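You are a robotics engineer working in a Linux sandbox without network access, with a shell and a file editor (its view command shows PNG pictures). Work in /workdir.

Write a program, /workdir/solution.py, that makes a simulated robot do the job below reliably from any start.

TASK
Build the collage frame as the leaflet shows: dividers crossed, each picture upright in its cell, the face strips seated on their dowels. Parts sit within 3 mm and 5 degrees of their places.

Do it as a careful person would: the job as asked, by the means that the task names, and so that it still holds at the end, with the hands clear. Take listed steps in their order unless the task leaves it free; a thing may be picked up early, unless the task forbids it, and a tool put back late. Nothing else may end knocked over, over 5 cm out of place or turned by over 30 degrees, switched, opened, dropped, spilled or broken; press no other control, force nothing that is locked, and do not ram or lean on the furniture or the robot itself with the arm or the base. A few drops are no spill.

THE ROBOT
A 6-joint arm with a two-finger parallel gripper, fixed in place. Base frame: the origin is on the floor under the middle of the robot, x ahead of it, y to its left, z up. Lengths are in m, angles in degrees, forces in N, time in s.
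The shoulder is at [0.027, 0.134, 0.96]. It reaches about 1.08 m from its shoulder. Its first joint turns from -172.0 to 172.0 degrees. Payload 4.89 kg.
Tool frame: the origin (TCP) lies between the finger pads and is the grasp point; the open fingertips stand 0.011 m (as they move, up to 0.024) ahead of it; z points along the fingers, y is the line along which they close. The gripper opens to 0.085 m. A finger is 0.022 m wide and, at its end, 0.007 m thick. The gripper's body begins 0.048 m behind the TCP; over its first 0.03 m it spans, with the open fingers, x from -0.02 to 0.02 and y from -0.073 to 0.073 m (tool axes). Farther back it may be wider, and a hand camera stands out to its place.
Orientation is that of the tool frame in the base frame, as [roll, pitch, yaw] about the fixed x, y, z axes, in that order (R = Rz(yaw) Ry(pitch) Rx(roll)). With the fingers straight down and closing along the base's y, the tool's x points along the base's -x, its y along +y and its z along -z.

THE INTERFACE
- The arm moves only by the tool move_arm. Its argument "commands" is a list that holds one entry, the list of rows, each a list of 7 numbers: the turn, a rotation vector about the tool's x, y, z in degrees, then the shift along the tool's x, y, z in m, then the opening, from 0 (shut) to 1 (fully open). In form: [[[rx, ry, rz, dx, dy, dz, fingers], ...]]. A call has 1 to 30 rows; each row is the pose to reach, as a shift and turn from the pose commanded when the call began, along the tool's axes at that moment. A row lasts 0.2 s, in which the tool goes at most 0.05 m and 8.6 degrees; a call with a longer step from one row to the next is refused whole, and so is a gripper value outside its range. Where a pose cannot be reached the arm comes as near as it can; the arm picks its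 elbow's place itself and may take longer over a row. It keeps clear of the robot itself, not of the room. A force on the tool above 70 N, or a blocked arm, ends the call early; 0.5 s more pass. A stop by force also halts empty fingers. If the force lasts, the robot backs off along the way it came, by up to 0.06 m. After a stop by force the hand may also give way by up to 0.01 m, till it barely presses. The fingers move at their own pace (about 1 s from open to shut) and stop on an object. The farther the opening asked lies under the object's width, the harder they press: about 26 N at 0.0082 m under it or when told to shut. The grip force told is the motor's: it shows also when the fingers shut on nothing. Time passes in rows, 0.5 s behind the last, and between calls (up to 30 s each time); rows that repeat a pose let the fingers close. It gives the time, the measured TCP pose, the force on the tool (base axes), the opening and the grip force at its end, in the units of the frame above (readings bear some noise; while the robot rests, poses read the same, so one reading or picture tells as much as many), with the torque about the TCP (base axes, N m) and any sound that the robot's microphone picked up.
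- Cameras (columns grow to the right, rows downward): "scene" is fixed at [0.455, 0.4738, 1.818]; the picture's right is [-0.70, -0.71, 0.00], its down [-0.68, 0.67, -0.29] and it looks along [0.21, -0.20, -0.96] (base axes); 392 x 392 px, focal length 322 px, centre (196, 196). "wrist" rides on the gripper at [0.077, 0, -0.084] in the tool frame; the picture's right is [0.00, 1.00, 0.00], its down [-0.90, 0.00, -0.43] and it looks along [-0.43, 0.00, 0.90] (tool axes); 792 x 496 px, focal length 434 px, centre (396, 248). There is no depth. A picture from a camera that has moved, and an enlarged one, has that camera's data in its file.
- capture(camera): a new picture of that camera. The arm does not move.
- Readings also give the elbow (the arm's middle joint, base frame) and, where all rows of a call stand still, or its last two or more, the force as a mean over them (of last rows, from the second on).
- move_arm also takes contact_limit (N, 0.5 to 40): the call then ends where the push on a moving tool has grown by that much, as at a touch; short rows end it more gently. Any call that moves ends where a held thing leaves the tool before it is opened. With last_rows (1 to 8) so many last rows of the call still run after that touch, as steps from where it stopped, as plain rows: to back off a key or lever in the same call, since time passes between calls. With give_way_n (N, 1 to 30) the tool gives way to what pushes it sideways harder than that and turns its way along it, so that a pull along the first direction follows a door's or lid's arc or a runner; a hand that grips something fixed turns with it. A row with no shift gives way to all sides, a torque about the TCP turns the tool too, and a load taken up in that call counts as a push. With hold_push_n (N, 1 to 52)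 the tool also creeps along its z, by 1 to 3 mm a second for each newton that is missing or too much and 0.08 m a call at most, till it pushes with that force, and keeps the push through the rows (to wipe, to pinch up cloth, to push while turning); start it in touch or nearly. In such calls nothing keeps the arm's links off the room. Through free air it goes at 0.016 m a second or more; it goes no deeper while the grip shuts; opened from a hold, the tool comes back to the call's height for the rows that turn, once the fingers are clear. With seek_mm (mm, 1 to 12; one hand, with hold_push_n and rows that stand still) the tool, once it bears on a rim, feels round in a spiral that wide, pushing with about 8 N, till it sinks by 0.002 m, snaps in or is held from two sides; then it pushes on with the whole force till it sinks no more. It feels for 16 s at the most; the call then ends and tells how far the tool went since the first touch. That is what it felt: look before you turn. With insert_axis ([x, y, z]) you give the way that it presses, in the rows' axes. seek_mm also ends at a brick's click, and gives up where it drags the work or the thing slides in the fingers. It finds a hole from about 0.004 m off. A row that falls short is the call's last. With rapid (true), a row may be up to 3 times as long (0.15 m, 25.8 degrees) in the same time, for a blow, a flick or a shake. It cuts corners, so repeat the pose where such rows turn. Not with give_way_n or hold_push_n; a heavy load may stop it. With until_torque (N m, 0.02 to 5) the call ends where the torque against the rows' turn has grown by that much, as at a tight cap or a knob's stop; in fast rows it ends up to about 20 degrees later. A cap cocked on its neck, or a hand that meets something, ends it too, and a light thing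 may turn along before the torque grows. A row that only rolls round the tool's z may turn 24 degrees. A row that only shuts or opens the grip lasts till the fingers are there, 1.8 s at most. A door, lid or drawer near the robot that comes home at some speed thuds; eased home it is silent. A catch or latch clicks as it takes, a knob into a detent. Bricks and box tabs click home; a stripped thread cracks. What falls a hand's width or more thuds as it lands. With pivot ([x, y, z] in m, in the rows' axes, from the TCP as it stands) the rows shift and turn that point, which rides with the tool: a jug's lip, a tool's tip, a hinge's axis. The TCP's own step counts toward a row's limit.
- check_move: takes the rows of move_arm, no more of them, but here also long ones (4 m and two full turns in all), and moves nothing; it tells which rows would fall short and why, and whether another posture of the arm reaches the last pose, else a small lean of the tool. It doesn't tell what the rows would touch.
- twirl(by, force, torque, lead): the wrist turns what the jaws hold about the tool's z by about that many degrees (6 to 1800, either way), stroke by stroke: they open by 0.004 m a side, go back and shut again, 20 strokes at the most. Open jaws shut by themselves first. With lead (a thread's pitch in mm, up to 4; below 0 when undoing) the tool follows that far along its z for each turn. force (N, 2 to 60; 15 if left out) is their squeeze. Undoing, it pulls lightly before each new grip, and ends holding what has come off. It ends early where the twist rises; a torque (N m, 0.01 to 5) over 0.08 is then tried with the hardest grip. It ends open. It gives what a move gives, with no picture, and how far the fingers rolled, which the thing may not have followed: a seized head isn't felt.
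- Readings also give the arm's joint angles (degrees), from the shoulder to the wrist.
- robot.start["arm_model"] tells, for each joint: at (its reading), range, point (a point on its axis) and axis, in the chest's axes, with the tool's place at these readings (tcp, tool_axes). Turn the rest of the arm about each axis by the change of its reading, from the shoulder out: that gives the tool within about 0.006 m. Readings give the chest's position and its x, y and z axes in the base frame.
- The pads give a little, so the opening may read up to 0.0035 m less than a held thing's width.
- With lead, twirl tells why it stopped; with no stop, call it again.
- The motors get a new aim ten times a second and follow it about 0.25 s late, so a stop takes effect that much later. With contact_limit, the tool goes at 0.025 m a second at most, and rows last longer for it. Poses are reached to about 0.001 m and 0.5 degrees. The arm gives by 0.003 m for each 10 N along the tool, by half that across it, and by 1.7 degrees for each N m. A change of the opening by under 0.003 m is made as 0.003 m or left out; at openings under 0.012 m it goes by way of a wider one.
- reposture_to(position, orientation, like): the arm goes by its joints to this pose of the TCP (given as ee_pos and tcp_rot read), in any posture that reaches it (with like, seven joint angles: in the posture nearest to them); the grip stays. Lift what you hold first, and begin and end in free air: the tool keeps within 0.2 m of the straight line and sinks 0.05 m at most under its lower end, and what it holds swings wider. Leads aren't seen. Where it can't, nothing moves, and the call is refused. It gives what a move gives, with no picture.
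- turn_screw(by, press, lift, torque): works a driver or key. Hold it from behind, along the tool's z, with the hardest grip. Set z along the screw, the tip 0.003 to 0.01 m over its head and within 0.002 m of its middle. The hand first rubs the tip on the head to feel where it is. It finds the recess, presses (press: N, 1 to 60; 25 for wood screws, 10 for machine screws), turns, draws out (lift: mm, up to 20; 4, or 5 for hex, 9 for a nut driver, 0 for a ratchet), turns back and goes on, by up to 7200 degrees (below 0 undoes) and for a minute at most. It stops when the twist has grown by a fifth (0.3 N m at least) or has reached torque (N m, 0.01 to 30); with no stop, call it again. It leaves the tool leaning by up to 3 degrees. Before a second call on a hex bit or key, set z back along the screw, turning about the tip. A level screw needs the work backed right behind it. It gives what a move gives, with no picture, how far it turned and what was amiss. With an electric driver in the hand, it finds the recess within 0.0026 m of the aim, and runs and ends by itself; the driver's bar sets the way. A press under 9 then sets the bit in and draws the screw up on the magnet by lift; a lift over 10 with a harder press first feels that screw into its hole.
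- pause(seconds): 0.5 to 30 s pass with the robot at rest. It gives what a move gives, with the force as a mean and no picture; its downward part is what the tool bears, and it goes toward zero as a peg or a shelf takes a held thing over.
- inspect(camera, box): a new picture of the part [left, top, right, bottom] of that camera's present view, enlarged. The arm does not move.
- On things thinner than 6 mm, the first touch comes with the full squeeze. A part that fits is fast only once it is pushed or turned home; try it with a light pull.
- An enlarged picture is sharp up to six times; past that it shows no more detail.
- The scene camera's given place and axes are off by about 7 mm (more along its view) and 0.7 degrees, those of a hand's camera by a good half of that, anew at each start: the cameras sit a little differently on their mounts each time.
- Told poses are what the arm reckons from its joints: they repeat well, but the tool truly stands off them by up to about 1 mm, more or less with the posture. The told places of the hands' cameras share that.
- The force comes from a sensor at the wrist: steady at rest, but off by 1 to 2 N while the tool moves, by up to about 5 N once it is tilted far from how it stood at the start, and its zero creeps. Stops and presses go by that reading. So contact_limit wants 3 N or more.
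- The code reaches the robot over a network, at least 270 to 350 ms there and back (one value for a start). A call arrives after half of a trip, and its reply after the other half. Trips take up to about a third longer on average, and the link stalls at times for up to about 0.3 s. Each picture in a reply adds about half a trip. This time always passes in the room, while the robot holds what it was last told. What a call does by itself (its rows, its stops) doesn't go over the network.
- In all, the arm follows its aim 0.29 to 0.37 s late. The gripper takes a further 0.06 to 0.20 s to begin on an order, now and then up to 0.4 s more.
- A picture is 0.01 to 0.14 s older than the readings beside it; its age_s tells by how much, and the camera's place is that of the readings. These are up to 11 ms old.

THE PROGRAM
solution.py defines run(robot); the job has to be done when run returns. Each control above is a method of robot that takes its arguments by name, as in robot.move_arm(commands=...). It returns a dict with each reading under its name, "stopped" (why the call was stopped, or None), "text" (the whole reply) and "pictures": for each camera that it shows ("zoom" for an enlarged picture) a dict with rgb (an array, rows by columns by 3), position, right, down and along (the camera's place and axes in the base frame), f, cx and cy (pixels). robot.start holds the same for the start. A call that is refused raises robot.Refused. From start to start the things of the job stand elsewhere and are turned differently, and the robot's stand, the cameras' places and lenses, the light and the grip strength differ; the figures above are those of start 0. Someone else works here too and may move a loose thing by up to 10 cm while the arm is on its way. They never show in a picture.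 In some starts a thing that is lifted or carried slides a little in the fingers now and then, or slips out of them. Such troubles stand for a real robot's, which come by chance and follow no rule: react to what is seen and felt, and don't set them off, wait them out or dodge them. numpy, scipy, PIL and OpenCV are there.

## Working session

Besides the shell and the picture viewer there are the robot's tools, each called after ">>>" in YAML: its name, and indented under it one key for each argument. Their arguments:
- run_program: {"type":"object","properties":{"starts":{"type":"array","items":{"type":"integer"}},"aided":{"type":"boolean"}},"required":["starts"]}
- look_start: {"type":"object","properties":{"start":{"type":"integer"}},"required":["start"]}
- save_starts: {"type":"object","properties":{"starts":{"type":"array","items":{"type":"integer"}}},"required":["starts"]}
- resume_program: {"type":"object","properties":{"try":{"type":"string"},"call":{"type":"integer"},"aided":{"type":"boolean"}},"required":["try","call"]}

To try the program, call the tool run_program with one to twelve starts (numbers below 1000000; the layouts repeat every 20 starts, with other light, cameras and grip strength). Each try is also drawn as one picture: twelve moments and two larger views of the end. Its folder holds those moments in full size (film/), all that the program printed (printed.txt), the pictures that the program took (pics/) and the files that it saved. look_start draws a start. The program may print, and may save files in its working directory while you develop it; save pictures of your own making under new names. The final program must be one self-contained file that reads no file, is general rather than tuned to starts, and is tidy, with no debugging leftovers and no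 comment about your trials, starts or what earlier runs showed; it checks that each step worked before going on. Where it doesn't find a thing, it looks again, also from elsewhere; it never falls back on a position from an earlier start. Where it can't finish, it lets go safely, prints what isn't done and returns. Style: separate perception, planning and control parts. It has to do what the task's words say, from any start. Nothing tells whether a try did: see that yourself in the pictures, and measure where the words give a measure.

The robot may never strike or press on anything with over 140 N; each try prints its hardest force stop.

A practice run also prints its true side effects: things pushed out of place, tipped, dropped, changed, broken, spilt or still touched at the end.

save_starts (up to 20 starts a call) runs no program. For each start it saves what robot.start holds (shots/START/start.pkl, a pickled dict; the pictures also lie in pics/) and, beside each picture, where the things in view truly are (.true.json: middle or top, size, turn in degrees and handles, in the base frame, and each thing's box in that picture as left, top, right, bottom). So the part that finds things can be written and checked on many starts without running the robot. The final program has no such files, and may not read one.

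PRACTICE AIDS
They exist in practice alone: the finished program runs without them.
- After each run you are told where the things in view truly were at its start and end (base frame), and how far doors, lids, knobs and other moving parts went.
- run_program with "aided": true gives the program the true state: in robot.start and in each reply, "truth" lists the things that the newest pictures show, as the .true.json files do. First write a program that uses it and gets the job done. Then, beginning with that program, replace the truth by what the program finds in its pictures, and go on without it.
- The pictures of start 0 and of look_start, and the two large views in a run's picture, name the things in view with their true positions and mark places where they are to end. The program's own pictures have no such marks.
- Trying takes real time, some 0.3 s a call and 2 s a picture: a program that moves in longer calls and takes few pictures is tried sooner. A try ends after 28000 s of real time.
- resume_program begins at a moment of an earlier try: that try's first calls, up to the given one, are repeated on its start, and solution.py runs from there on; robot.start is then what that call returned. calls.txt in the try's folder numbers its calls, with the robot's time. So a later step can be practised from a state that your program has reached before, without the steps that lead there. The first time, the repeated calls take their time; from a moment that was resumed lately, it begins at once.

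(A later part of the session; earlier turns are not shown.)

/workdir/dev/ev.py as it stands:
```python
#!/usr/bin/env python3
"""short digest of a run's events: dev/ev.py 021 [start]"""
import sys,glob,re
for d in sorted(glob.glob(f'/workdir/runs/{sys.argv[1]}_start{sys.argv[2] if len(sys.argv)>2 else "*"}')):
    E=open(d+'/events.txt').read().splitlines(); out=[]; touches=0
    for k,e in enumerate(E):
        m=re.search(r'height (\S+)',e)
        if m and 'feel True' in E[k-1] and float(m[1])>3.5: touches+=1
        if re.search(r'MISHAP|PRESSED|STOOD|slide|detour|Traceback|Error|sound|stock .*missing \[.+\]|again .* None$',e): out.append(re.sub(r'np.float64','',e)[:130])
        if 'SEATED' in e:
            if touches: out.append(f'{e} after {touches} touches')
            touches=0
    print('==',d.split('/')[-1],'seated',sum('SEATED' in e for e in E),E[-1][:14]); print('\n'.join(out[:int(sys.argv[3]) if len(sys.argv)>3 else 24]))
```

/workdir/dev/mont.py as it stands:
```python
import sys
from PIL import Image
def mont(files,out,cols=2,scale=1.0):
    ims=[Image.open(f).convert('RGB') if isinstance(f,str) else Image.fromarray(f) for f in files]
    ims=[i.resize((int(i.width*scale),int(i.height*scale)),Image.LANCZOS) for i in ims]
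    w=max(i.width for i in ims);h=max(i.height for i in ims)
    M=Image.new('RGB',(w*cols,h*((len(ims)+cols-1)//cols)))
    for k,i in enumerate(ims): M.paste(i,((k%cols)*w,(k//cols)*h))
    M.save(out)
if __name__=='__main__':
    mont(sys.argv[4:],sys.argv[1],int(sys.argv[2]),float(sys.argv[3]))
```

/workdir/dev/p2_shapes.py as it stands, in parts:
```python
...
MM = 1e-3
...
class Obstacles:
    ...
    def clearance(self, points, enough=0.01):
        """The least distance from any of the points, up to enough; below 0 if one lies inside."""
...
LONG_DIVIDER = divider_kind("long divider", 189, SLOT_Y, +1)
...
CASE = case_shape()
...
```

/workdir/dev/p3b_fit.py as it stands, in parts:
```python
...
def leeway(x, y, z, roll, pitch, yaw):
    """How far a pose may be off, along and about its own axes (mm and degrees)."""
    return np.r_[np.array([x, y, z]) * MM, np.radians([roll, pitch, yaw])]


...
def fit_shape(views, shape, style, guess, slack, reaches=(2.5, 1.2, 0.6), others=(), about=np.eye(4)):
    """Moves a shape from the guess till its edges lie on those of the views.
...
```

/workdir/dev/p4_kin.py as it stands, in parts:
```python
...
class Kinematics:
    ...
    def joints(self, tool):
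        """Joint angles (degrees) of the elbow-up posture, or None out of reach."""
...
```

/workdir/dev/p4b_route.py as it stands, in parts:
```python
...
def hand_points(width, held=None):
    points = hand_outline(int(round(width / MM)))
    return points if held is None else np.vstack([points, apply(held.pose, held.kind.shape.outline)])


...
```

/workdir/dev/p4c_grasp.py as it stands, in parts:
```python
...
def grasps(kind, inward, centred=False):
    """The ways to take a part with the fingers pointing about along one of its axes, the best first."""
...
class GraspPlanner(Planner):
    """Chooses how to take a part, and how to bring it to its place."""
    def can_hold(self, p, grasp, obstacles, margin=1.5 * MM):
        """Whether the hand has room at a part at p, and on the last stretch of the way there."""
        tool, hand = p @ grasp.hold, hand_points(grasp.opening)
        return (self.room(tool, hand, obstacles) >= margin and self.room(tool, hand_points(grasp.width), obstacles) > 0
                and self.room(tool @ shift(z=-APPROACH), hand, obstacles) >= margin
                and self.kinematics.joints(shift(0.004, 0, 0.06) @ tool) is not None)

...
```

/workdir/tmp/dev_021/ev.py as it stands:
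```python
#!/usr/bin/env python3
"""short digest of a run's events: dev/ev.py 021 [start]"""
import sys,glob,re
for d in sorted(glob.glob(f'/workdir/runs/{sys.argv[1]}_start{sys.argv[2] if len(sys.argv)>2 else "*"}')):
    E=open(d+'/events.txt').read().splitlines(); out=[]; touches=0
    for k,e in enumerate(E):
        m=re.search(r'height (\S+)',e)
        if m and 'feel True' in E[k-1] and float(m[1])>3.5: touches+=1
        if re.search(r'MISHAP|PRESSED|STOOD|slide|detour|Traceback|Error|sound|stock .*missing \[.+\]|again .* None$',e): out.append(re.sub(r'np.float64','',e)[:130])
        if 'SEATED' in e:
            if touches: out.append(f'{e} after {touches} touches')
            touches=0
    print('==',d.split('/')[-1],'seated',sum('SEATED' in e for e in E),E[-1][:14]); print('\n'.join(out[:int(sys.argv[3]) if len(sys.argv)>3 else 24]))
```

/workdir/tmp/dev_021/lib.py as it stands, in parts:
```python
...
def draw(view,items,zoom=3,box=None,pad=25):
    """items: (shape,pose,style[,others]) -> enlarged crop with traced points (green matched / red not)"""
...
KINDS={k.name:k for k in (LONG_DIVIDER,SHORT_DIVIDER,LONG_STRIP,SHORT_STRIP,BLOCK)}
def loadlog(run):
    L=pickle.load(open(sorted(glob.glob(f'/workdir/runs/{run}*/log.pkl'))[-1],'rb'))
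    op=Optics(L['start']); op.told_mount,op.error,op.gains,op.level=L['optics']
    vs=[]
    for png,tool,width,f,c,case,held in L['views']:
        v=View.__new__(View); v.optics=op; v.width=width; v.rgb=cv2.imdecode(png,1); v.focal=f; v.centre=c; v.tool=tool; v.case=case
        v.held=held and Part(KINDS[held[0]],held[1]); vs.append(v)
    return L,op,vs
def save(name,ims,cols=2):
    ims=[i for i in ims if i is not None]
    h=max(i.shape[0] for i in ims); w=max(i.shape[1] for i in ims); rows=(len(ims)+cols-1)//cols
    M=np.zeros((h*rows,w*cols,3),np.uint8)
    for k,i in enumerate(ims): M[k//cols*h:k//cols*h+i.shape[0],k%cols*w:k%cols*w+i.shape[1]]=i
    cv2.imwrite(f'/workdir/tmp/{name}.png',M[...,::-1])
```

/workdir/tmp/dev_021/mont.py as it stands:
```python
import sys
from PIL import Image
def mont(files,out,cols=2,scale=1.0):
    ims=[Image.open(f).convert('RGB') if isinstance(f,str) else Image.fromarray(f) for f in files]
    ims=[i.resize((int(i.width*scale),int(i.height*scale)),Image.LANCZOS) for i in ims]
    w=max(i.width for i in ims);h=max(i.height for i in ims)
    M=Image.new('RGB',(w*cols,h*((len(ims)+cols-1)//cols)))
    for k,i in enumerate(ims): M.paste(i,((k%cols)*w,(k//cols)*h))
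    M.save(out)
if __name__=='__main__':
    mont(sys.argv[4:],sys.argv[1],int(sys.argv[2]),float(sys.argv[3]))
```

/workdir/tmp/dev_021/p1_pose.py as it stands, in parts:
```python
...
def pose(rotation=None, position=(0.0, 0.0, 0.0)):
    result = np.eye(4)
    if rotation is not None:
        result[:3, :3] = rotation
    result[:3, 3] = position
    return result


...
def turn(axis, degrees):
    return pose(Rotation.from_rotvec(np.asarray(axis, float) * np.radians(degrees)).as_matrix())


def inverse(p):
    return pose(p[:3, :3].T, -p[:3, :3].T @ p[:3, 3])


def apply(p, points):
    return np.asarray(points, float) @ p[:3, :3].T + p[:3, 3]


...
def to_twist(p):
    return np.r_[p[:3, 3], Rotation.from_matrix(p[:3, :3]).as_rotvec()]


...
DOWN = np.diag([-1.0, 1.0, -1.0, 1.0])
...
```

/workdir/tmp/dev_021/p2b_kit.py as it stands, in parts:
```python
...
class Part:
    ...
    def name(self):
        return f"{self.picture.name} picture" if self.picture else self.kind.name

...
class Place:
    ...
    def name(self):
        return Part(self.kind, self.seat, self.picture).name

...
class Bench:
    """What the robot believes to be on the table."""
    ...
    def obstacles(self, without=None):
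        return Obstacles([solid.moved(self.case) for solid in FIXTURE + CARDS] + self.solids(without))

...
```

```bash
cd /workdir; ls runs/026_start35 | head; grep -n "long face strip\|detour\|slide" runs/026_start35/events.txt | cut -c1-220 | head -40
```

```text
calls.txt
events.txt
film
film.png
log.pkl
pics
printed.txt
solution.py
213:[429 986s]  again long face strip [116, 117] ('long face strip', 1.01, [0.03, 188.14, 0.16, 1.64, 0.12, 0.01], 'TRUE d[-0.8, 0.0, -5.6] dyaw -0.0 tilt 0/1.6')
214:[429 986s] PICK long face strip cost 0.0 open 44 [-34.0, 0.0, 20.29, 0.0, 0.0, 0.0]
246:[484 1135s] SEATED long face strip
275:[541 1276s]  again long face strip [141, 142] ('long face strip', 0.8, [55.1, 435.27, -7.36, -25.12, 1.19, -21.4], 'TRUE d[-1.8, -1.5, -6.3] dyaw 0.0 tilt 29/24.9')
276:[541 1276s]  detour None
277:[541 1276s]  slide None
278:[541 1276s] MISHAP found no way to take the long face strip
280:[553 1302s]  again long face strip [145, 144, 143, 146] ('long face strip', 0.63, [55.22, 434.81, -6.16, -24.66, 1.16, -21.52], 'TRUE d[-1.9, -1.1, -7.5] dyaw 0.2 tilt 29/24.5')
282:[558 1318s]  again long face strip [147, 148] ('long face strip', 0.78, [55.28, 435.39, -7.45, -25.05, 1.23, -21.41], 'TRUE d[-2.0, -1.6, -6.2] dyaw 0.1 tilt 29/24.9')
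283:[558 1318s]  detour None
284:[558 1318s]  slide None
285:[558 1318s] MISHAP found no way to take the long face strip
287:[570 1344s]  again long face strip [151, 150, 149, 152] ('long face strip', 0.65, [55.34, 435.03, -6.59, -24.66, 1.3, -21.4], 'TRUE d[-2.0, -1.3, -7.0] dyaw 0.1 tilt 29/24.5')
289:[575 1359s]  again long face strip [153, 154] ('long face strip', 0.78, [55.45, 435.28, -7.64, -24.98, 1.3, -21.34], 'TRUE d[-2.2, -1.5, -6.0] dyaw 0.0 tilt 29/24.8')
290:[575 1359s]  detour None
291:[575 1359s]  slide None
292:[575 1359s] MISHAP found no way to take the long face strip
294:[587 1386s]  again long face strip [157, 156, 155, 158] ('long face strip', 0.66, [55.39, 435.33, -7.07, -25.54, 1.65, -21.33], 'TRUE d[-2.1, -1.6, -6.6] dyaw 0.1 tilt 29/25.4')
296:[592 1401s]  again long face strip [159, 160] ('long face strip', 0.8, [55.17, 435.52, -7.61, -24.91, 1.18, -21.41], 'TRUE d[-1.9, -1.8, -6.0] dyaw 0.1 tilt 29/24.7')
297:[592 1401s]  detour None
298:[592 1401s]  slide None
299:[592 1401s] MISHAP found no way to take the long face strip
301:[604 1427s]  again long face strip [163, 162, 161, 164] ('long face strip', 0.66, [55.33, 435.0, -6.79, -24.07, 0.94, -21.54], 'TRUE d[-2.0, -1.3, -6.8] dyaw 0.2 tilt 29/23.9')
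303:[609 1443s]  again long face strip [165, 166] ('long face strip', 0.8, [55.31, 435.27, -7.39, -25.19, 1.2, -21.42], 'TRUE d[-2.0, -1.5, -6.2] dyaw 0.1 tilt 29/25.0')
304:[609 1443s]  detour None
305:[609 1443s]  slide None
306:[609 1443s] MISHAP found no way to take the long face strip
308:[621 1469s]  again long face strip [169, 168, 167, 170] ('long face strip', 0.66, [55.2, 435.22, -6.68, -24.67, 1.37, -21.35], 'TRUE d[-1.9, -1.5, -6.9] dyaw 0.1 tilt 29/24.5')
310:[626 1485s]  again long face strip [171, 172] ('long face strip', 0.81, [55.12, 435.55, -7.88, -24.99, 1.25, -21.34], 'TRUE d[-1.8, -1.8, -5.7] dyaw 0.0 tilt 29/24.8')
311:[626 1485s]  detour None
312:[626 1485s]  slide None
313:[626 1485s] MISHAP found no way to take the long face strip
315:[638 1511s]  again long face strip [175, 174, 173, 176] ('long face strip', 0.68, [55.24, 435.14, -6.72, -24.25, 1.1, -21.44], 'TRUE d[-2.0, -1.4, -6.9] dyaw 0.1 tilt 29/24.1')
317:[643 1526s]  again long face strip [177, 178] ('long face strip', 0.79, [55.23, 435.41, -7.81, -25.18, 1.28, -21.39], 'TRUE d[-1.9, -1.7, -5.8] dyaw 0.1 tilt 29/25.0')
318:[643 1526s]  detour None
319:[643 1526s]  slide None
320:[643 1526s] MISHAP found no way to take the long face strip
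322:[655 1553s]  again long face strip [181, 180, 179, 182] ('long face strip', 0.65, [55.47, 435.11, -6.61, -25.57, 1.55, -21.43], 'TRUE d[-2.2, -1.4, -7.0] dyaw 0.1 tilt 29/25.4')
324:[660 1568s]  again long face strip [183, 184] ('long face strip', 0.81, [55.21, 435.33, -7.58, -25.12, 1.25, -21.42], 'TRUE d[-1.9, -1.6, -6.0] dyaw 0.1 tilt 29/24.9')
325:[660 1568s]  detour None
```

```bash
cd /workdir; python3 dev/ev.py 026 38 70
```

```text
== 026_start38 seated 17 [1189 2665s] S
[45 78s] stock 16 missing ['pink picture']
[153 348s] MISHAP the long divider did not go in
[195 441s] SEATED long divider after 10 touches
[200 449s]  detour ((7.7), [-93.0, -150.0, -18.0, -0.0, -127.28, 127.28])
[205 464s] MISHAP the fingers did not close on the long divider
[222 498s]  detour None
[222 498s]  slide None
[222 498s] MISHAP found no way to take the long divider
[253 568s] MISHAP the long divider did not topple in the fingers
[265 594s]  again teal picture [67, 64] None
[284 648s] MISHAP found no room to put the long divider down
[285 652s] MISHAP found no room to put the long divider down
[304 700s]  again long divider [76, 77] None
[312 715s] stock 15 missing ['long divider']
[351 799s] MISHAP the fingers did not close on the long divider
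[363 820s]  again long divider [102, 101, 103, 100] None
[368 834s]  again long divider [104, 105] None
[380 865s]  again long divider [110, 111] None
[392 890s]  again long divider [116, 117] None
[404 916s]  again long divider [122, 123] None
[417 948s]  again long divider [128, 129] None
[425 966s] MISHAP no long divider was found
[442 998s]  again long divider [138, 139] None
[455 1029s]  again long divider [144, 145] None
[467 1057s]  again long divider [150, 151] None
[479 1081s]  detour None
[479 1081s]  slide None
[479 1081s] MISHAP found no way to take the long divider
[491 1104s]  again long divider [159, 158, 161, 160] None
[496 1120s]  again long divider [162, 163] None
[504 1132s] stock 15 missing ['long divider']
[538 1201s]  again long divider [183, 184] None
[546 1218s] stock 15 missing ['long divider']
[691 1546s] MISHAP the long divider did not go in
[692 1548s] MISHAP found no room to put the long divider down
[739 1649s] SEATED long divider after 11 touches
[802 1787s] SEATED short divider after 1 touches
[1098 2444s] SEATED long face strip after 4 touches
[1189 2665s] SEATED long face strip after 2 touches
```

```bash
cd /workdir; cat > tmp/t35.py <<'EOF'
exec(open('/workdir/dev/lib.py').read())
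L,op,vs=loadlog('026_start35')
bench=Bench(L['case'])
for p,f in zip(bench.places,L['filled']): p.filled=f
bench.loose=[Part(KINDS[n],p) for n,p,_ in L['loose']]
print([(p.name,to_twist(inverse(bench.case)@p.pose)) for p in bench.loose])
part=bench.loose[0]
save('a',[draw(vs[k],[(part.kind.shape,part.pose,'dark')],zoom=2,pad=50) for k in (141,142)],1)
pl=GraspPlanner(L['start'],op,bench); ob=bench.obstacles(part)
import collections
c=collections.Counter()
for g in grasps(part.kind,-Z):
    tool=part.pose@g.hold
    j=pl.kinematics.joints(tool)
    if j is None: c['reach']+=1; continue
    r=ob.clearance(apply(tool,hand_points(g.opening)))
    c['ok' if pl.can_hold(part.pose,g,ob,.6*MM) else 'hand' if r<.6*MM else 'other']+=1
print(c, pl.kinematics.base, part.pose)
EOF
python3 tmp/t35.py
```

```text
[('long face strip', array([ 0.0553,  0.4352, -0.0069, -0.4241,  0.0189, -0.3742]))]
Counter({'reach': 3000}) [0.0602 0.0002 0.9599] [[ 0.9311  0.3533  0.0911  0.822 ]
 [-0.3593  0.8441  0.398   0.7035]
 [ 0.0637 -0.4033  0.9128  0.7627]
 [ 0.      0.      0.      1.    ]]
```

View /workdir/tmp/a.png

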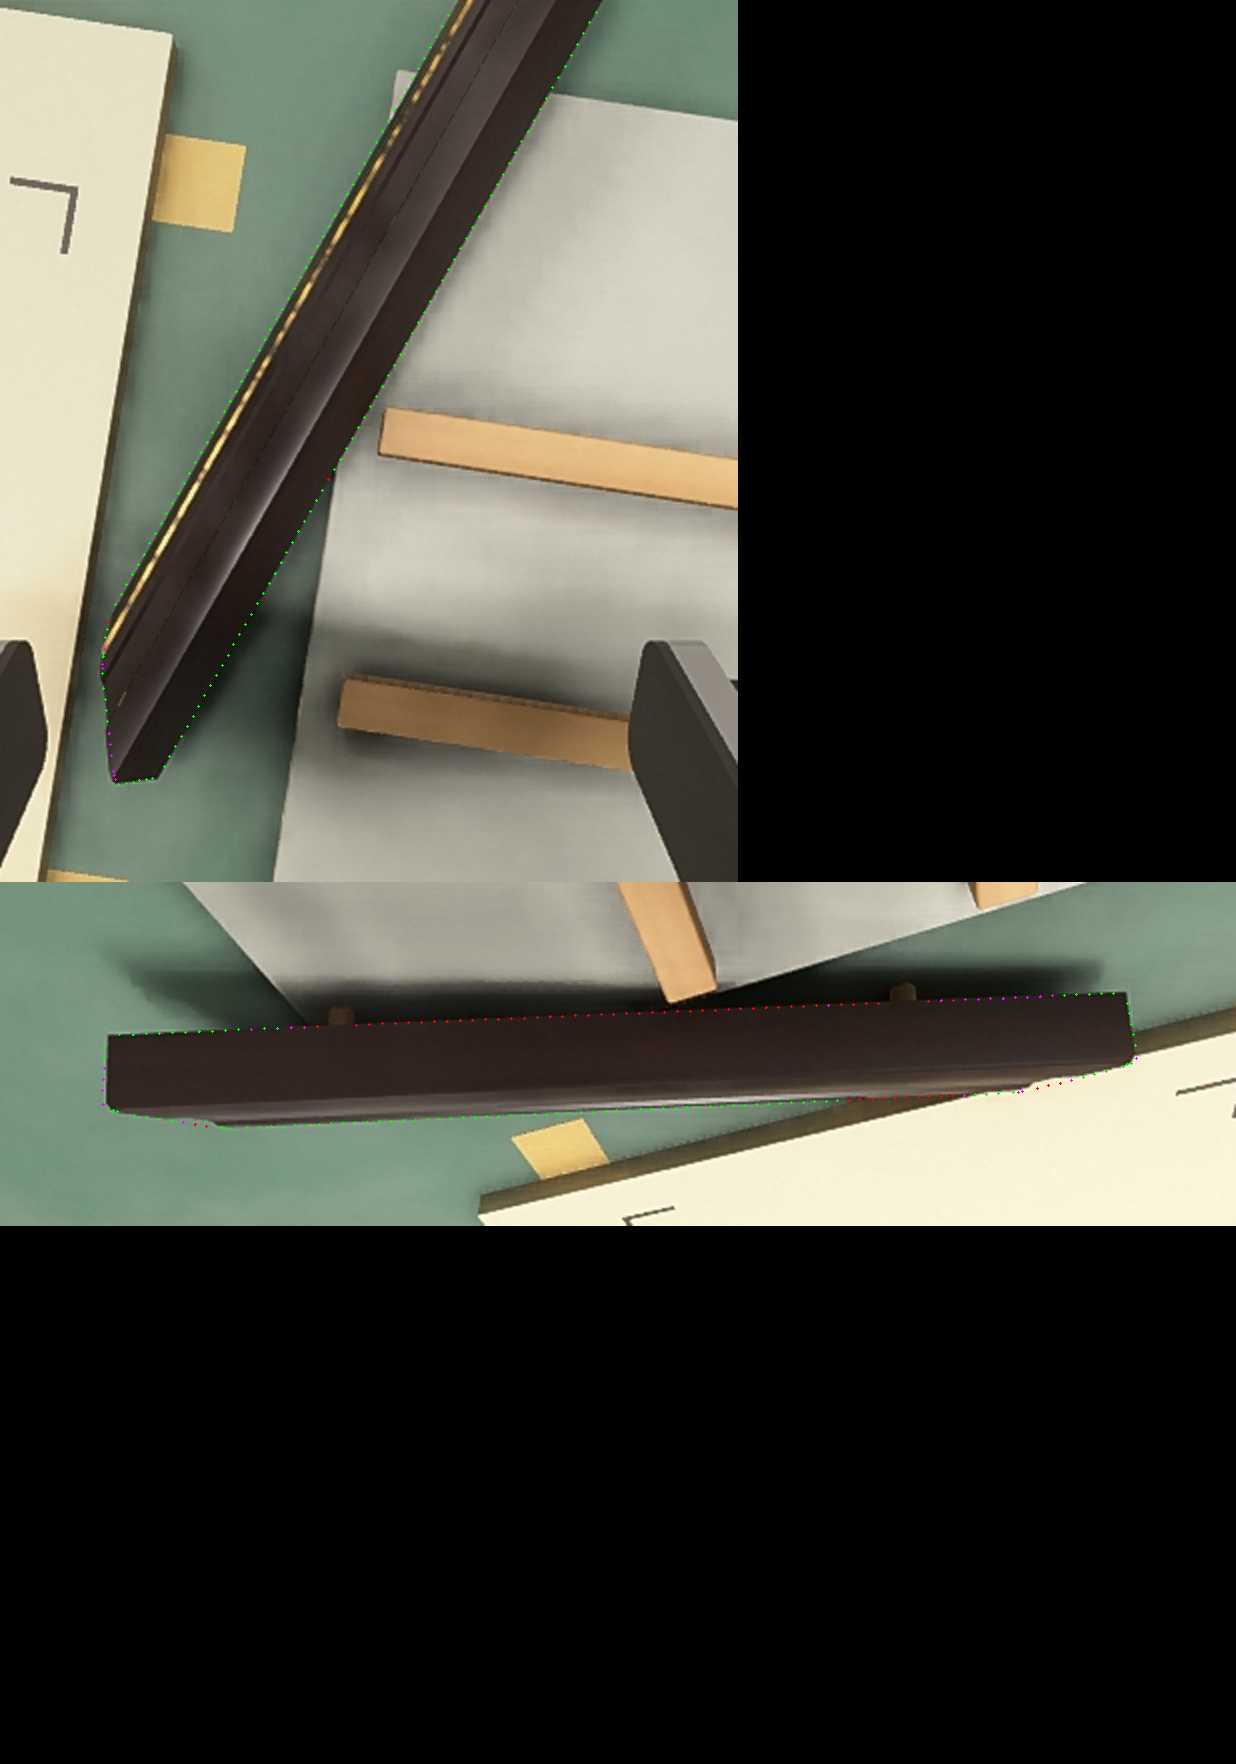

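```bash
cd /workdir; cat >> tmp/t35.py <<'EOF'
for inward in (-Z,Y):
  for d in (-30,-20,-10,0,10,20,30,40):
    p=part.pose@turn(X,d); c=collections.Counter(); best=[]
    for g in grasps(part.kind,inward):
        tool=p@g.hold
        j=pl.kinematics.joints(tool)
        if j is None: c['reach']+=1; continue
        r=ob.clearance(apply(tool,hand_points(g.opening)))
        k='ok' if pl.can_hold(p,g,ob,.6*MM) else 'hand' if r<.6*MM else 'other'
        c[k]+=1
        if k=='ok' and len(best)<2: best.append((round(g.cost,1),to_twist(g.hold@inverse(DOWN)).round(3),j.round()))
    print(inward,d,dict(c),best)
k=pl.kinematics; print(k.upper,k.fore,k.link,k.hand,k.offset)
EOF
python3 tmp/t35.py
```

```text
[('long face strip', array([ 0.0553,  0.4352, -0.0069, -0.4241,  0.0189, -0.3742]))]
Counter({'reach': 3000}) [0.0602 0.0002 0.9599] [[ 0.9311  0.3533  0.0911  0.822 ]
 [-0.3593  0.8441  0.398   0.7035]
 [ 0.0637 -0.4033  0.9128  0.7627]
 [ 0.      0.      0.      1.    ]]
[-0. -0. -1.] -30 {'reach': 3000} []
[-0. -0. -1.] -20 {'reach': 3000} []
[-0. -0. -1.] -10 {'reach': 3000} []
[-0. -0. -1.] 0 {'reach': 3000} []
[-0. -0. -1.] 10 {'reach': 3000} []
[-0. -0. -1.] 20 {'reach': 3000} []
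[-0. -0. -1.] 30 {'reach': 3000} []
[-0. -0. -1.] 40 {'reach': 2811, 'other': 40, 'hand': 19, 'ok': 130} [(np.float64(6.1), array([-0.109,  0.   ,  0.02 ,  0.   , -0.14 ,  0.   ]), array([ 41.,  80.,  20., 119.,  93.,  62.])), (np.float64(6.2), array([-0.089,  0.   ,  0.019,  0.   , -0.279,  0.   ]), array([ 42.,  81.,  20., 124., 100.,  63.]))]
[0. 1. 0.] -30 {'hand': 1199, 'reach': 1782, 'other': 10, 'ok': 249} [(np.float64(3.9), array([ 0.008, -0.022,  0.   ,  0.   ,  2.221, -2.221]), array([  30.,   82.,   22.,  135.,   71., -125.])), (np.float64(4.4), array([ 0.016, -0.022,  0.   ,  0.   ,  2.221, -2.221]), array([  30.,   83.,   19.,  134.,   71., -125.]))]
[0. 1. 0.] -20 {'hand': 1803, 'reach': 1413, 'ok': 20, 'other': 4} [(np.float64(6.4), array([ 0.048, -0.022,  0.   ,  0.   ,  2.221, -2.221]), array([  27.,   86.,   20.,  145.,   63., -124.])), (np.float64(6.9), array([ 0.056, -0.022,  0.   ,  0.   ,  2.221, -2.221]), array([  26.,   88.,   16.,  142.,   63., -125.]))]
[0. 1. 0.] -10 {'hand': 1967, 'reach': 1269, 'other': 4} []
[0. 1. 0.] 0 {'hand': 1836, 'reach': 1404} []
[0. 1. 0.] 10 {'hand': 1332, 'reach': 1908} []
[0. 1. 0.] 20 {'reach': 2619, 'hand': 621} []
[0. 1. 0.] 30 {'reach': 3204, 'hand': 36} []
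[0. 1. 0.] 40 {'reach': 3240} []
0.42503209421516996 0.3919475033386528 0.10003019999999999 0.24209404 0.13396935951147498
```

```bash
cd /workdir; sed -n 1,75p runs/026_start38/events.txt | cut -c1-170
```

```text
[45 78s] stock 16 missing ['pink picture']
[50 117s]  again long divider [22, 23] ('long divider', 0.98, [-139.75, -0.14, -13.12, -0.64, -0.53, 89.99], 'TRUE d[-0.9, -0.1, 0.7] dyaw 0.0 tilt 0/0.8')
[50 117s] PICK long divider cost 0.0 open 16 [-24.5, 0.0, 21.48, 0.0, 0.0, 0.0]
[53 125s]   lying v24 q0.88 [0.32, 0.28, 0.05, 0.08, -0.09, 0.1]
[55 130s]   feel False [0.2, 0.2, 0.3] [0.2, -0.2, 0.9]
[58 135s]   held v25 q0.81 [0.5, 0.06, 0.0, 0.0, -0.0, 0.09] w4.0 at [-140.34, -0.22, 11.8] TRUE d[-0.2, -0.0, 0.8] dyaw -0.1 tilt 0/0.5
[60 141s]   feel True [-0.4, 0.0, 4.9] [-0.1, -0.3, 1.0]
[61 143s]   levelled [-24.0, 0.02, 21.42]
[62 143s]   held v26 q0.83 [0.03, -0.0, 0.0, 0.0, -0.0, 0.05] w4.0 at [36.35, -0.02, 16.7] TRUE d[-0.9, -0.1, 0.7] dyaw 0.3 tilt 0/0.2
[62 143s]   case v26 [-0.38, -0.25, 0.25, -0.02, -0.02, 0.02]
[64 149s]   line_up False [1.8, 0.8]
[65 152s]   feel True [-0.1, 0.0, 4.7] [0.0, -0.4, 1.9]
[65 152s]   height 5.2
[68 158s]   feel True [0.1, 0.7, 4.2] [0.2, -1.0, 1.1]
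[69 160s]   levelled [-23.96, -0.01, 20.28]
[70 160s]   held v27 q0.88 [0.02, -0.01, 0.0, 0.0, -0.0, 0.07] w4.0 at [36.78, 0.46, 17.5] TRUE d[0.0, -0.4, -0.3] dyaw 0.0 tilt 0/0.8
[70 160s]   case v27 [-0.07, 0.06, 0.02, -0.02, 0.0, -0.0]
[75 175s]   line_up False [2.0, 1.4, 2.0, 2.6, 1.1]
[76 178s]   feel True [0.0, -0.1, 5.1] [0.5, -0.8, 0.8]
[76 178s]   height 5.5
[79 184s]   feel True [0.1, 0.1, 4.8] [0.2, -0.5, 1.4]
[80 186s]   levelled [-23.94, -0.05, 19.85]
[81 186s]   held v28 q0.87 [0.02, -0.05, 0.0, 0.0, 0.0, 0.03] w4.0 at [36.83, 0.15, 16.9] TRUE d[-1.0, -0.1, 0.3] dyaw -0.1 tilt 0/0.5
[81 186s]   case v28 [0.36, -0.07, 0.01, -0.02, -0.02, -0.03]
[85 198s]   line_up False [1.3, 1.3, 2.3, 1.2]
[86 201s]   feel True [-0.0, 0.1, 5.3] [0.1, -0.5, 1.0]
[86 201s]   height 6.1
[89 207s]   feel True [-0.1, 0.6, 4.7] [-0.1, -0.8, 2.2]
[90 209s]   levelled [-23.91, -0.11, 19.33]
[91 209s]   held v29 q0.86 [-0.0, -0.03, 0.0, 0.0, -0.0, 0.05] w4.0 at [36.61, 0.1, 16.96] TRUE d[-1.1, -0.0, 0.2] dyaw 0.1 tilt 0/0.6
[91 209s]   case v29 [-0.06, -0.17, 0.07, -0.02, 0.0, 0.06]
[96 225s]   line_up False [3.8, 2.8, 1.8, 1.4, 1.1]
[97 227s]   feel True [0.4, -0.1, 14.5] [0.1, -0.4, 1.2]
[97 227s]   height 14.8
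[100 233s]   feel True [-0.6, -0.2, 5.2] [0.0, -0.4, 1.2]
[101 234s]   levelled [-23.91, -0.17, 19.49]
[102 234s]   held v30 q0.85 [-0.04, -0.02, 0.0, 0.0, -0.0, 0.03] w4.0 at [35.99, 0.11, 16.9] TRUE d[-0.4, 0.1, 0.2] dyaw 0.0 tilt 0/0.2
[102 234s]   case v30 [-0.15, 0.25, -0.01, 0.01, -0.0, 0.0]
[103 237s]   line_up False [0.5]
[104 239s]   feel True [0.3, -0.0, 14.0] [0.2, -0.5, 0.8]
[104 239s]   height 14.0
[107 245s]   feel True [-0.2, 0.4, 5.3] [-0.2, -0.6, 1.4]
[108 247s]   levelled [-23.96, -0.2, 19.74]
[109 247s]   held v31 q0.86 [0.02, -0.02, 0.0, 0.0, -0.0, 0.01] w4.0 at [36.58, 0.37, 16.6] TRUE d[-0.8, -0.4, 0.5] dyaw 0.1 tilt 0/0.1
[109 247s]   case v31 [0.03, -0.16, 0.03, 0.0, 0.01, -0.03]
[114 262s]   line_up False [2.6, 2.6, 2.0, 1.9, 0.8]
[115 265s]   feel True [0.1, -0.0, 4.8] [-0.1, -0.5, 1.0]
[115 265s]   height 5.1
[118 272s]   feel True [0.0, 0.6, 4.4] [0.2, -0.4, 1.4]
[119 273s]   levelled [-23.93, -0.23, 19.03]
[120 273s]   held v32 q0.85 [-0.03, -0.0, 0.0, 0.0, -0.0, 0.02] w4.0 at [36.84, 0.61, 16.8] TRUE d[-1.1, -0.5, 0.3] dyaw -0.0 tilt 0/0.4
[120 273s]   case v32 [0.41, 0.19, -0.12, 0.01, -0.02, 0.08]
[122 279s]   line_up False [3.4, 0.5]
[123 281s]   feel True [0.3, -0.1, 14.2] [-0.2, -0.6, 1.0]
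[123 281s]   height 14.4
[126 287s]   feel True [-0.3, 0.1, 5.5] [-0.2, -0.4, 1.6]
[127 288s]   levelled [-23.97, -0.24, 19.48]
[128 288s]   held v33 q0.84 [0.04, 0.01, 0.0, 0.0, -0.0, -0.01] w4.0 at [36.37, -0.14, 16.8] TRUE d[-1.1, 0.0, 0.4] dyaw 0.7 tilt 0/0.4
[128 288s]   case v33 [-0.03, -0.21, -0.1, -0.0, -0.0, -0.07]
[131 298s]   line_up False [1.6, 3.6, 0.9]
[132 301s]   feel True [0.1, -0.0, 4.9] [-0.1, -0.8, 1.5]
[132 301s]   height 5.4
[135 307s]   feel True [-0.1, 0.3, 4.6] [-0.4, -0.4, 1.0]
[136 309s]   levelled [-23.92, -0.23, 18.98]
[137 309s]   held v34 q0.84 [-0.01, -0.0, 0.0, 0.0, -0.0, 0.04] w4.0 at [36.62, 0.39, 17.06] TRUE d[-1.3, -0.2, 0.2] dyaw -0.1 tilt 0/0.4
[137 309s]   case v34 [0.04, 0.27, -0.03, -0.02, -0.01, 0.04]
[139 315s]   line_up False [1.8, 0.6]
[140 318s]   feel True [-0.1, 0.1, 5.0] [0.2, -0.5, 1.2]
[140 318s]   height 5.5
[143 324s]   feel True [0.1, 0.6, 4.7] [-0.2, -0.6, 1.5]
[144 326s]   levelled [-23.92, -0.25, 18.43]
[145 326s]   held v35 q0.85 [-0.01, -0.01, 0.0, 0.0, -0.0, 0.01] w4.0 at [36.88, 0.1, 17.1] TRUE d[-0.6, -0.2, 0.2] dyaw -0.0 tilt 0/0.7
[145 326s]   case v35 [0.09, -0.3, 0.12, 0.01, -0.0, 0.01]
[151 345s]   line_up False [1.6, 1.9, 1.5, 2.2, 1.5, 0.3]
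[152 346s]   feel True [0.2, -0.1, 14.1] [-0.1, -0.6, 0.5]
```

```bash
cd /workdir; sed -n 76,135p runs/026_start38/events.txt | cut -c1-170; cat > tmp/t38.py <<'EOF'
exec(open('/workdir/dev/lib.py').read())
L,op,vs=loadlog('026_start38')
print(to_twist(op.error))
v=vs[27]
h=Part(LONG_DIVIDER,v.tool@v.held.pose)
save('a',[draw(v,[(LONG_DIVIDER.shape,h.pose,'dark'),(CASE,v.case,'light',h.solids)],zoom=2,box=(50,0,750,496))],1)
EOF
python3 tmp/t38.py
```

```text
[152 346s]   height 14.3
[153 348s] MISHAP the long divider did not go in
[156 357s]   feel True [0.1, -0.5, 3.3] [-0.3, -0.3, 0.6]
[158 360s]  PUT [-21.0, -240.0, -13.0, -0.0, 0.0, 90.0]
[170 384s]   case v36 [0.32, 0.31, 0.03, -0.02, 0.0, -0.06]
[170 384s]  again orange picture [37, 36, 39] ('orange picture', 0.91, [58.44, -167.82, -11.01, -0.77, -0.82, -6.5], 'TRUE d[-0.6, -0.3, 0.0] dyaw -0.5 tilt 0/1.2')
[170 384s] stock 17 missing []
[175 394s]  again long divider [40, 41] ('long divider', 0.86, [-20.92, -240.92, -12.41, -2.19, -2.46, 90.46], 'TRUE d[-1.3, -0.2, -0.5] dyaw -0.5 tilt 0/3.0')
[175 394s] PICK long divider cost 0.0 open 16 [24.5, 0.0, 21.48, 0.0, 0.0, 180.0]
[178 402s]   lying v42 q0.85 [0.04, 0.14, -0.01, 0.15, 0.0, -0.09]
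[179 405s]   feel False [-0.1, 0.0, 0.3] [0.0, -0.7, 0.7]
[182 410s]   held v43 q0.82 [-0.49, 0.07, 0.0, 0.0, -0.0, 0.18] w4.0 at [-21.17, -241.74, 13.02] TRUE d[0.0, 0.6, -0.9] dyaw -0.0 tilt 3/2.7
[184 419s]   feel True [0.5, 0.1, 5.9] [-0.2, -0.3, 0.6]
[185 421s]   levelled [-24.99, -0.01, 22.37]
[186 421s]   held v44 q0.82 [-0.08, -0.02, 0.0, 0.0, 0.0, 0.01] w4.0 at [13.08, 0.11, 16.56] TRUE d[-1.2, -0.2, 0.6] dyaw 0.1 tilt 0/0.1
[186 421s]   case v44 [-0.4, -0.11, -0.04, 0.02, 0.02, 0.03]
[187 424s]   line_up False [1.0]
[188 427s]   feel False [0.3, -0.1, -0.0] [0.2, -0.6, 0.7]
[188 427s]   height 0.1
[195 441s]   case v45 [0.44, 0.33, -0.17, -0.05, 0.02, -0.04]
[195 441s]   seat v45 q0.60 [0.32, 0.15, -0.22, 1.21, -0.05, 0.08] TRUE d[-1.0, -0.0, 0.6] dyaw -0.1 tilt 0/1.3
[195 441s]   height -0.1
[195 441s] SEATED long divider
[200 449s]  again long divider [47, 48] ('long divider', 0.83, [-216.96, -103.42, -26.21, -64.31, -71.21, 75.14], 'TRUE d[-1.2, 0.1, -0.3] dyaw 0.1 tilt 90/87.0')
[200 449s]  detour (np.float64(7.7), [-93.0, -150.0, -18.0, -0.0, -127.28, 127.28])
[200 449s] PICK long divider cost 7.7 open 21 [72.0, -23.57, 0.0, 0.0, 127.28, -127.28]
[203 459s]   lying v49 q0.88 [-0.17, -0.04, -0.14, -0.0, -0.06, -0.02]
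[204 462s]   feel True [-0.5, 0.1, 2.4] [0.3, -0.5, 0.9]
[205 464s]    stopped: stopped in row 2: the force on the tool passed its [0.2, -0.5, 0.5]
[205 464s]   close False 0.0
[205 464s] MISHAP the fingers did not close on the long divider
[217 489s]   case v50 [-0.85, -0.18, 1.0, 0.02, 0.01, -0.02]
[217 489s]  again short divider [52, 51, 50] ('short divider', 0.79, [-193.85, 109.1, -9.78, 0.85, 0.3, 61.02], 'TRUE d[-0.6, 0.7, -3.6] dyaw 0.0 tilt 0/0.8')
[217 489s]  again long divider [51, 53, 50, 52] ('long divider', 0.77, [-226.75, -104.3, -27.32, -63.12, -77.7, 77.71], 'TRUE d[-0.6, -0.9, -0.2] dyaw 0.4 tilt 90/89.9')
[217 489s] stock 16 missing []
[222 498s]  again long divider [54, 55] ('long divider', 0.89, [-226.34, -104.59, -27.83, -61.26, -75.02, 79.44], 'TRUE d[-1.0, -0.7, 0.3] dyaw 0.5 tilt 90/86.8')
[222 498s]  detour None
[222 498s]  slide None
[222 498s] MISHAP found no way to take the long divider
[234 520s]   case v56 [0.02, -0.29, 0.22, -0.01, -0.02, 0.01]
[234 520s]  again long divider [57, 56, 59, 58] ('long divider', 0.77, [-226.9, -104.41, -26.91, -64.24, -79.04, 76.71], 'TRUE d[-0.5, -0.5, -0.7] dyaw 0.5 tilt 90/91.6')
[234 520s] stock 16 missing []
[239 529s]  again long divider [60, 61] ('long divider', 0.88, [-226.66, -104.43, -27.36, -60.92, -74.65, 79.69], 'TRUE d[-0.7, -0.5, -0.3] dyaw 0.5 tilt 90/86.3')
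[239 529s] PICK long divider cost 3.2 open 26 [4.0, -24.17, 0.0, 0.0, 127.28, -127.28]
[242 537s]   lying v62 q0.87 [0.0, 0.09, 0.01, 0.0, 0.06, -0.14]
[243 541s]   feel False [0.3, -0.1, 0.2] [0.6, -0.7, 0.6]
[246 545s]  upswing [-80.0, -250.0, 190.0, -88.15, -21.0, 21.08] -1.0
[251 562s]   close False 0.0
[253 568s]   close False 0.0
[253 568s] MISHAP the long divider did not topple in the fingers
[265 594s]   case v64 [0.29, -0.54, -0.05, 0.02, 0.02, 0.12]
[265 594s]  again blue picture [65, 67, 64] ('blue picture', 0.91, [-20.67, -394.53, -12.08, -1.74, 0.68, 87.47], 'TRUE d[-0.7, 0.3, 0.2] dyaw 0.4 tilt 0/1.7')
[265 594s]  again green picture [67, 64, 65, 66] ('green picture', 0.58, [-104.55, -280.01, -10.98, 0.52, -0.47, 62.02], 'TRUE d[-0.6, -0.1, -0.8] dyaw -0.1 tilt 0/0.7')
[265 594s]  again teal picture [67, 64] None
[265 594s]  again brown picture [65, 66, 64, 67] ('brown picture', 0.72, [-88.43, -195.55, -11.04, 0.7, 0.67, -179.04], 'TRUE d[-0.6, 0.4, -0.7] dyaw -0.1 tilt 0/0.6')
[265 594s]  again purple picture [67, 64, 65, 66] ('purple picture', 0.84, [45.14, -319.29, -11.34, 1.58, 1.4, -173.12], 'TRUE d[-0.4, -0.1, -0.6] dyaw 0.0 tilt 0/1.4')
[265 594s] stock 16 missing []
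[270 607s]  again long divider [68, 69] ('long divider', 0.9, [-80.77, -239.5, -4.99, 82.37, 25.34, 14.02], 'TRUE d[-1.3, 0.3, 0.2] dyaw -0.3 tilt 84/85.9')
[270 607s] PICK long divider cost 5.4 open 18 [0.0, 24.17, 0.0, -90.0, -0.0, -0.0]
[273 615s]   lying v70 q0.79 [0.21, 0.07, -0.75, -0.04, -0.06, 0.01]
[ 0.0051  0.0025  0.0004  0.001  -0.0043  0.0062]
```

View /workdir/tmp/a.png

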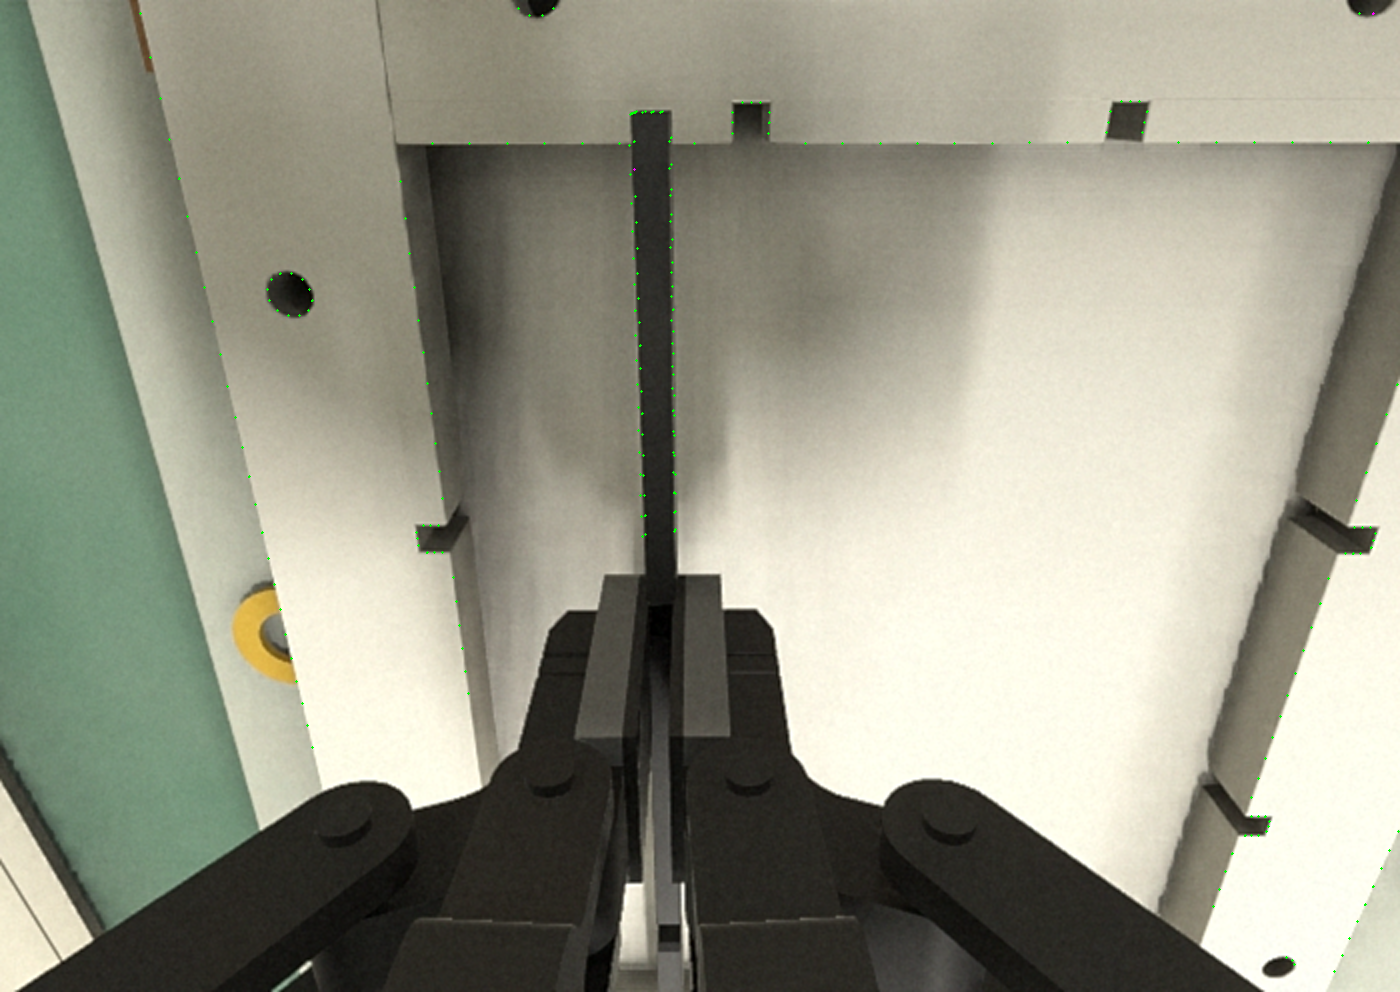

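```bash
cd /workdir; cat > tmp/t_yaw.py <<'EOF'
exec(open('/workdir/dev/lib.py').read())
import re
for run in sorted(glob.glob('/workdir/runs/02[016]_start*')):
    L,op,vs=loadlog(run.split('/')[-1])
    E=L['events']; out=[]
    for k,e in enumerate(E):
        m=re.search(r'held v(\d+)',e)
        if m and 'levelled' in E[k-1]:
            v=vs[int(m[1])]; h=v.held; about=inverse(h.pose)
            p=v.tool@h.pose
            for _ in range(3):
                f=fit_shape([v],h.kind.shape,'dark',p,leeway(3,3,.02,.1,.02,3),(1,.5,.3),about=about); p=f.pose
            q=inverse(v.tool)@p
            d=q[:3,0]*np.sign(q[0,0]); yaw=np.degrees(np.arctan2(d[1],d[0])); y0=(q[1,3]-d[1]/d[0]*q[0,3])*1e3
            hh=next((re.search(r'height (\S+)',x)[1] for x in E[k:k+6] if 'height' in x),'?')
            out.append(f"{h.kind.name[0]}{yaw:+.2f}/{y0:+.2f}:{float(hh) if hh!='?' else -9:.0f}")
    print(run[-11:],(to_twist(op.error)*[1e3,1e3,1e3,57.3,57.3,57.3]).round(1),' '.join(out))
EOF
python3 tmp/t_yaw.py
```

```text
/020_start7 [ 0.3 -0.1  6.3 -0.3 -0.1  0.1] l+0.01/-0.07:0 l+0.00/-0.06:0 s-0.04/-0.14:0 s-0.00/-0.15:1
021_start11 [  5.4   0.5 -10.    0.4  -0.2   0. ] l-0.01/+0.01:6 l+0.01/+0.02:6 l+0.05/-0.01:10 l+0.23/-0.16:6 l+0.14/-0.03:1 l-0.02/-0.02:6 l+0.22/-0.09:0 s+0.15/+0.04:7 s+0.19/-0.00:1 s+0.20/-0.06:6 s+0.21/-0.03:1
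021_start12 [ 1.   0.  -6.9 -0.6  0.  -0.1] l+0.04/+0.13:1 l+0.11/+0.12:0 s+0.01/+0.16:1 s+0.13/+0.06:14 s-0.01/+0.15:10 s-0.04/+0.18:5 s-0.01/+0.16:4 s-0.09/+0.15:2
021_start16 [ 3.1 -2.5 -0.4  0.1 -0.1 -0.1] l-0.06/-0.17:-0 l-0.07/-0.18:5 l-0.05/-0.18:9 l-0.13/-0.14:0 s-0.10/-0.15:0 s-0.07/-0.16:0
/021_start3 [-1.6  0.4 -0.7 -0.  -0.2  0.2] l-0.17/+0.15:0 l-0.16/+0.11:0 s-0.06/+0.09:6 s-0.07/+0.10:1 s-0.09/+0.06:1
026_start20 [ 0.7  1.7  8.2  0.  -0.3 -0.2] l-0.06/+0.47:0 l-0.02/+0.47:0 s-0.10/+0.56:0 s+0.00/+0.51:0
026_start22 [-0.1  1.2  6.5 -0.1  0.5  0.1] l-0.12/+0.30:-0 l-0.09/+0.28:1 s-0.09/+0.19:1 s+0.08/+0.17:6 s+0.02/+0.26:1
026_start25 [ 1.7  2.1 -0.6 -0.4 -0.   0.1] l+0.03/-0.07:0 l+0.03/-0.08:0 s-0.03/+0.00:0 s-0.00/-0.00:0
026_start30 [ 1.5 -1.  -3.5 -0.2 -0.  -0.2] l-0.09/+0.15:13 l-0.07/+0.15:1 l-0.08/+0.13:0 s-0.10/+0.18:10 s-0.11/+0.18:0 s-0.15/+0.20:0
026_start33 [ 3.3 -0.7 -7.4  0.2 -0.2 -0.1] l+0.41/-0.37:-0 l+0.37/-0.27:0 s+0.27/-0.25:0 s+0.29/-0.19:14 s+0.29/-0.18:0
026_start35 [ 1.8 -0.7 -4.  -0.4 -0.1 -0.2] l-0.01/+0.14:9 l-0.11/+0.17:9 l-0.08/+0.16:0 l-0.09/+0.15:10 l-0.05/+0.16:0 s-0.07/+0.18:1 s-0.09/+0.16:0
026_start38 [ 5.1  2.5  0.4  0.1 -0.2  0.4] l+0.29/-0.08:5 l+0.47/-0.16:6 l+0.38/-0.13:6 l+0.42/-0.14:15 l+0.37/-0.11:14 l+0.34/-0.11:5 l+0.36/-0.09:14 l+0.28/-0.03:5 l+0.42/-0.13:6 l+0.40/-0.11:14 l+0.25/-0.01:0 l+0.31/-0.07:6 l+0.45/-0.14:6 l+0.40/-0.11:6 l+0.45/-0.15:6 l+0.42/-0.14:6 l+0.46/-0.16:6 l+0.38/-0.12:14 l+0.35/-0.09:6 l+0.41/-0.12:6 l+0.36/-0.09:14 l+0.35/-0.10:6 l+0.44/-0.14:1 s+0.12/+0.13:0 s+0.12/+0.14:9 s+0.07/+0.17:0
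026_start39 [ 4.1  2.   5.3  0.1 -0.1  0.2] l+0.11/-0.10:1 l+0.06/-0.09:6 l+0.03/-0.09:0 s+0.09/-0.15:0 s-0.00/-0.13:15 s+0.06/-0.17:0
```

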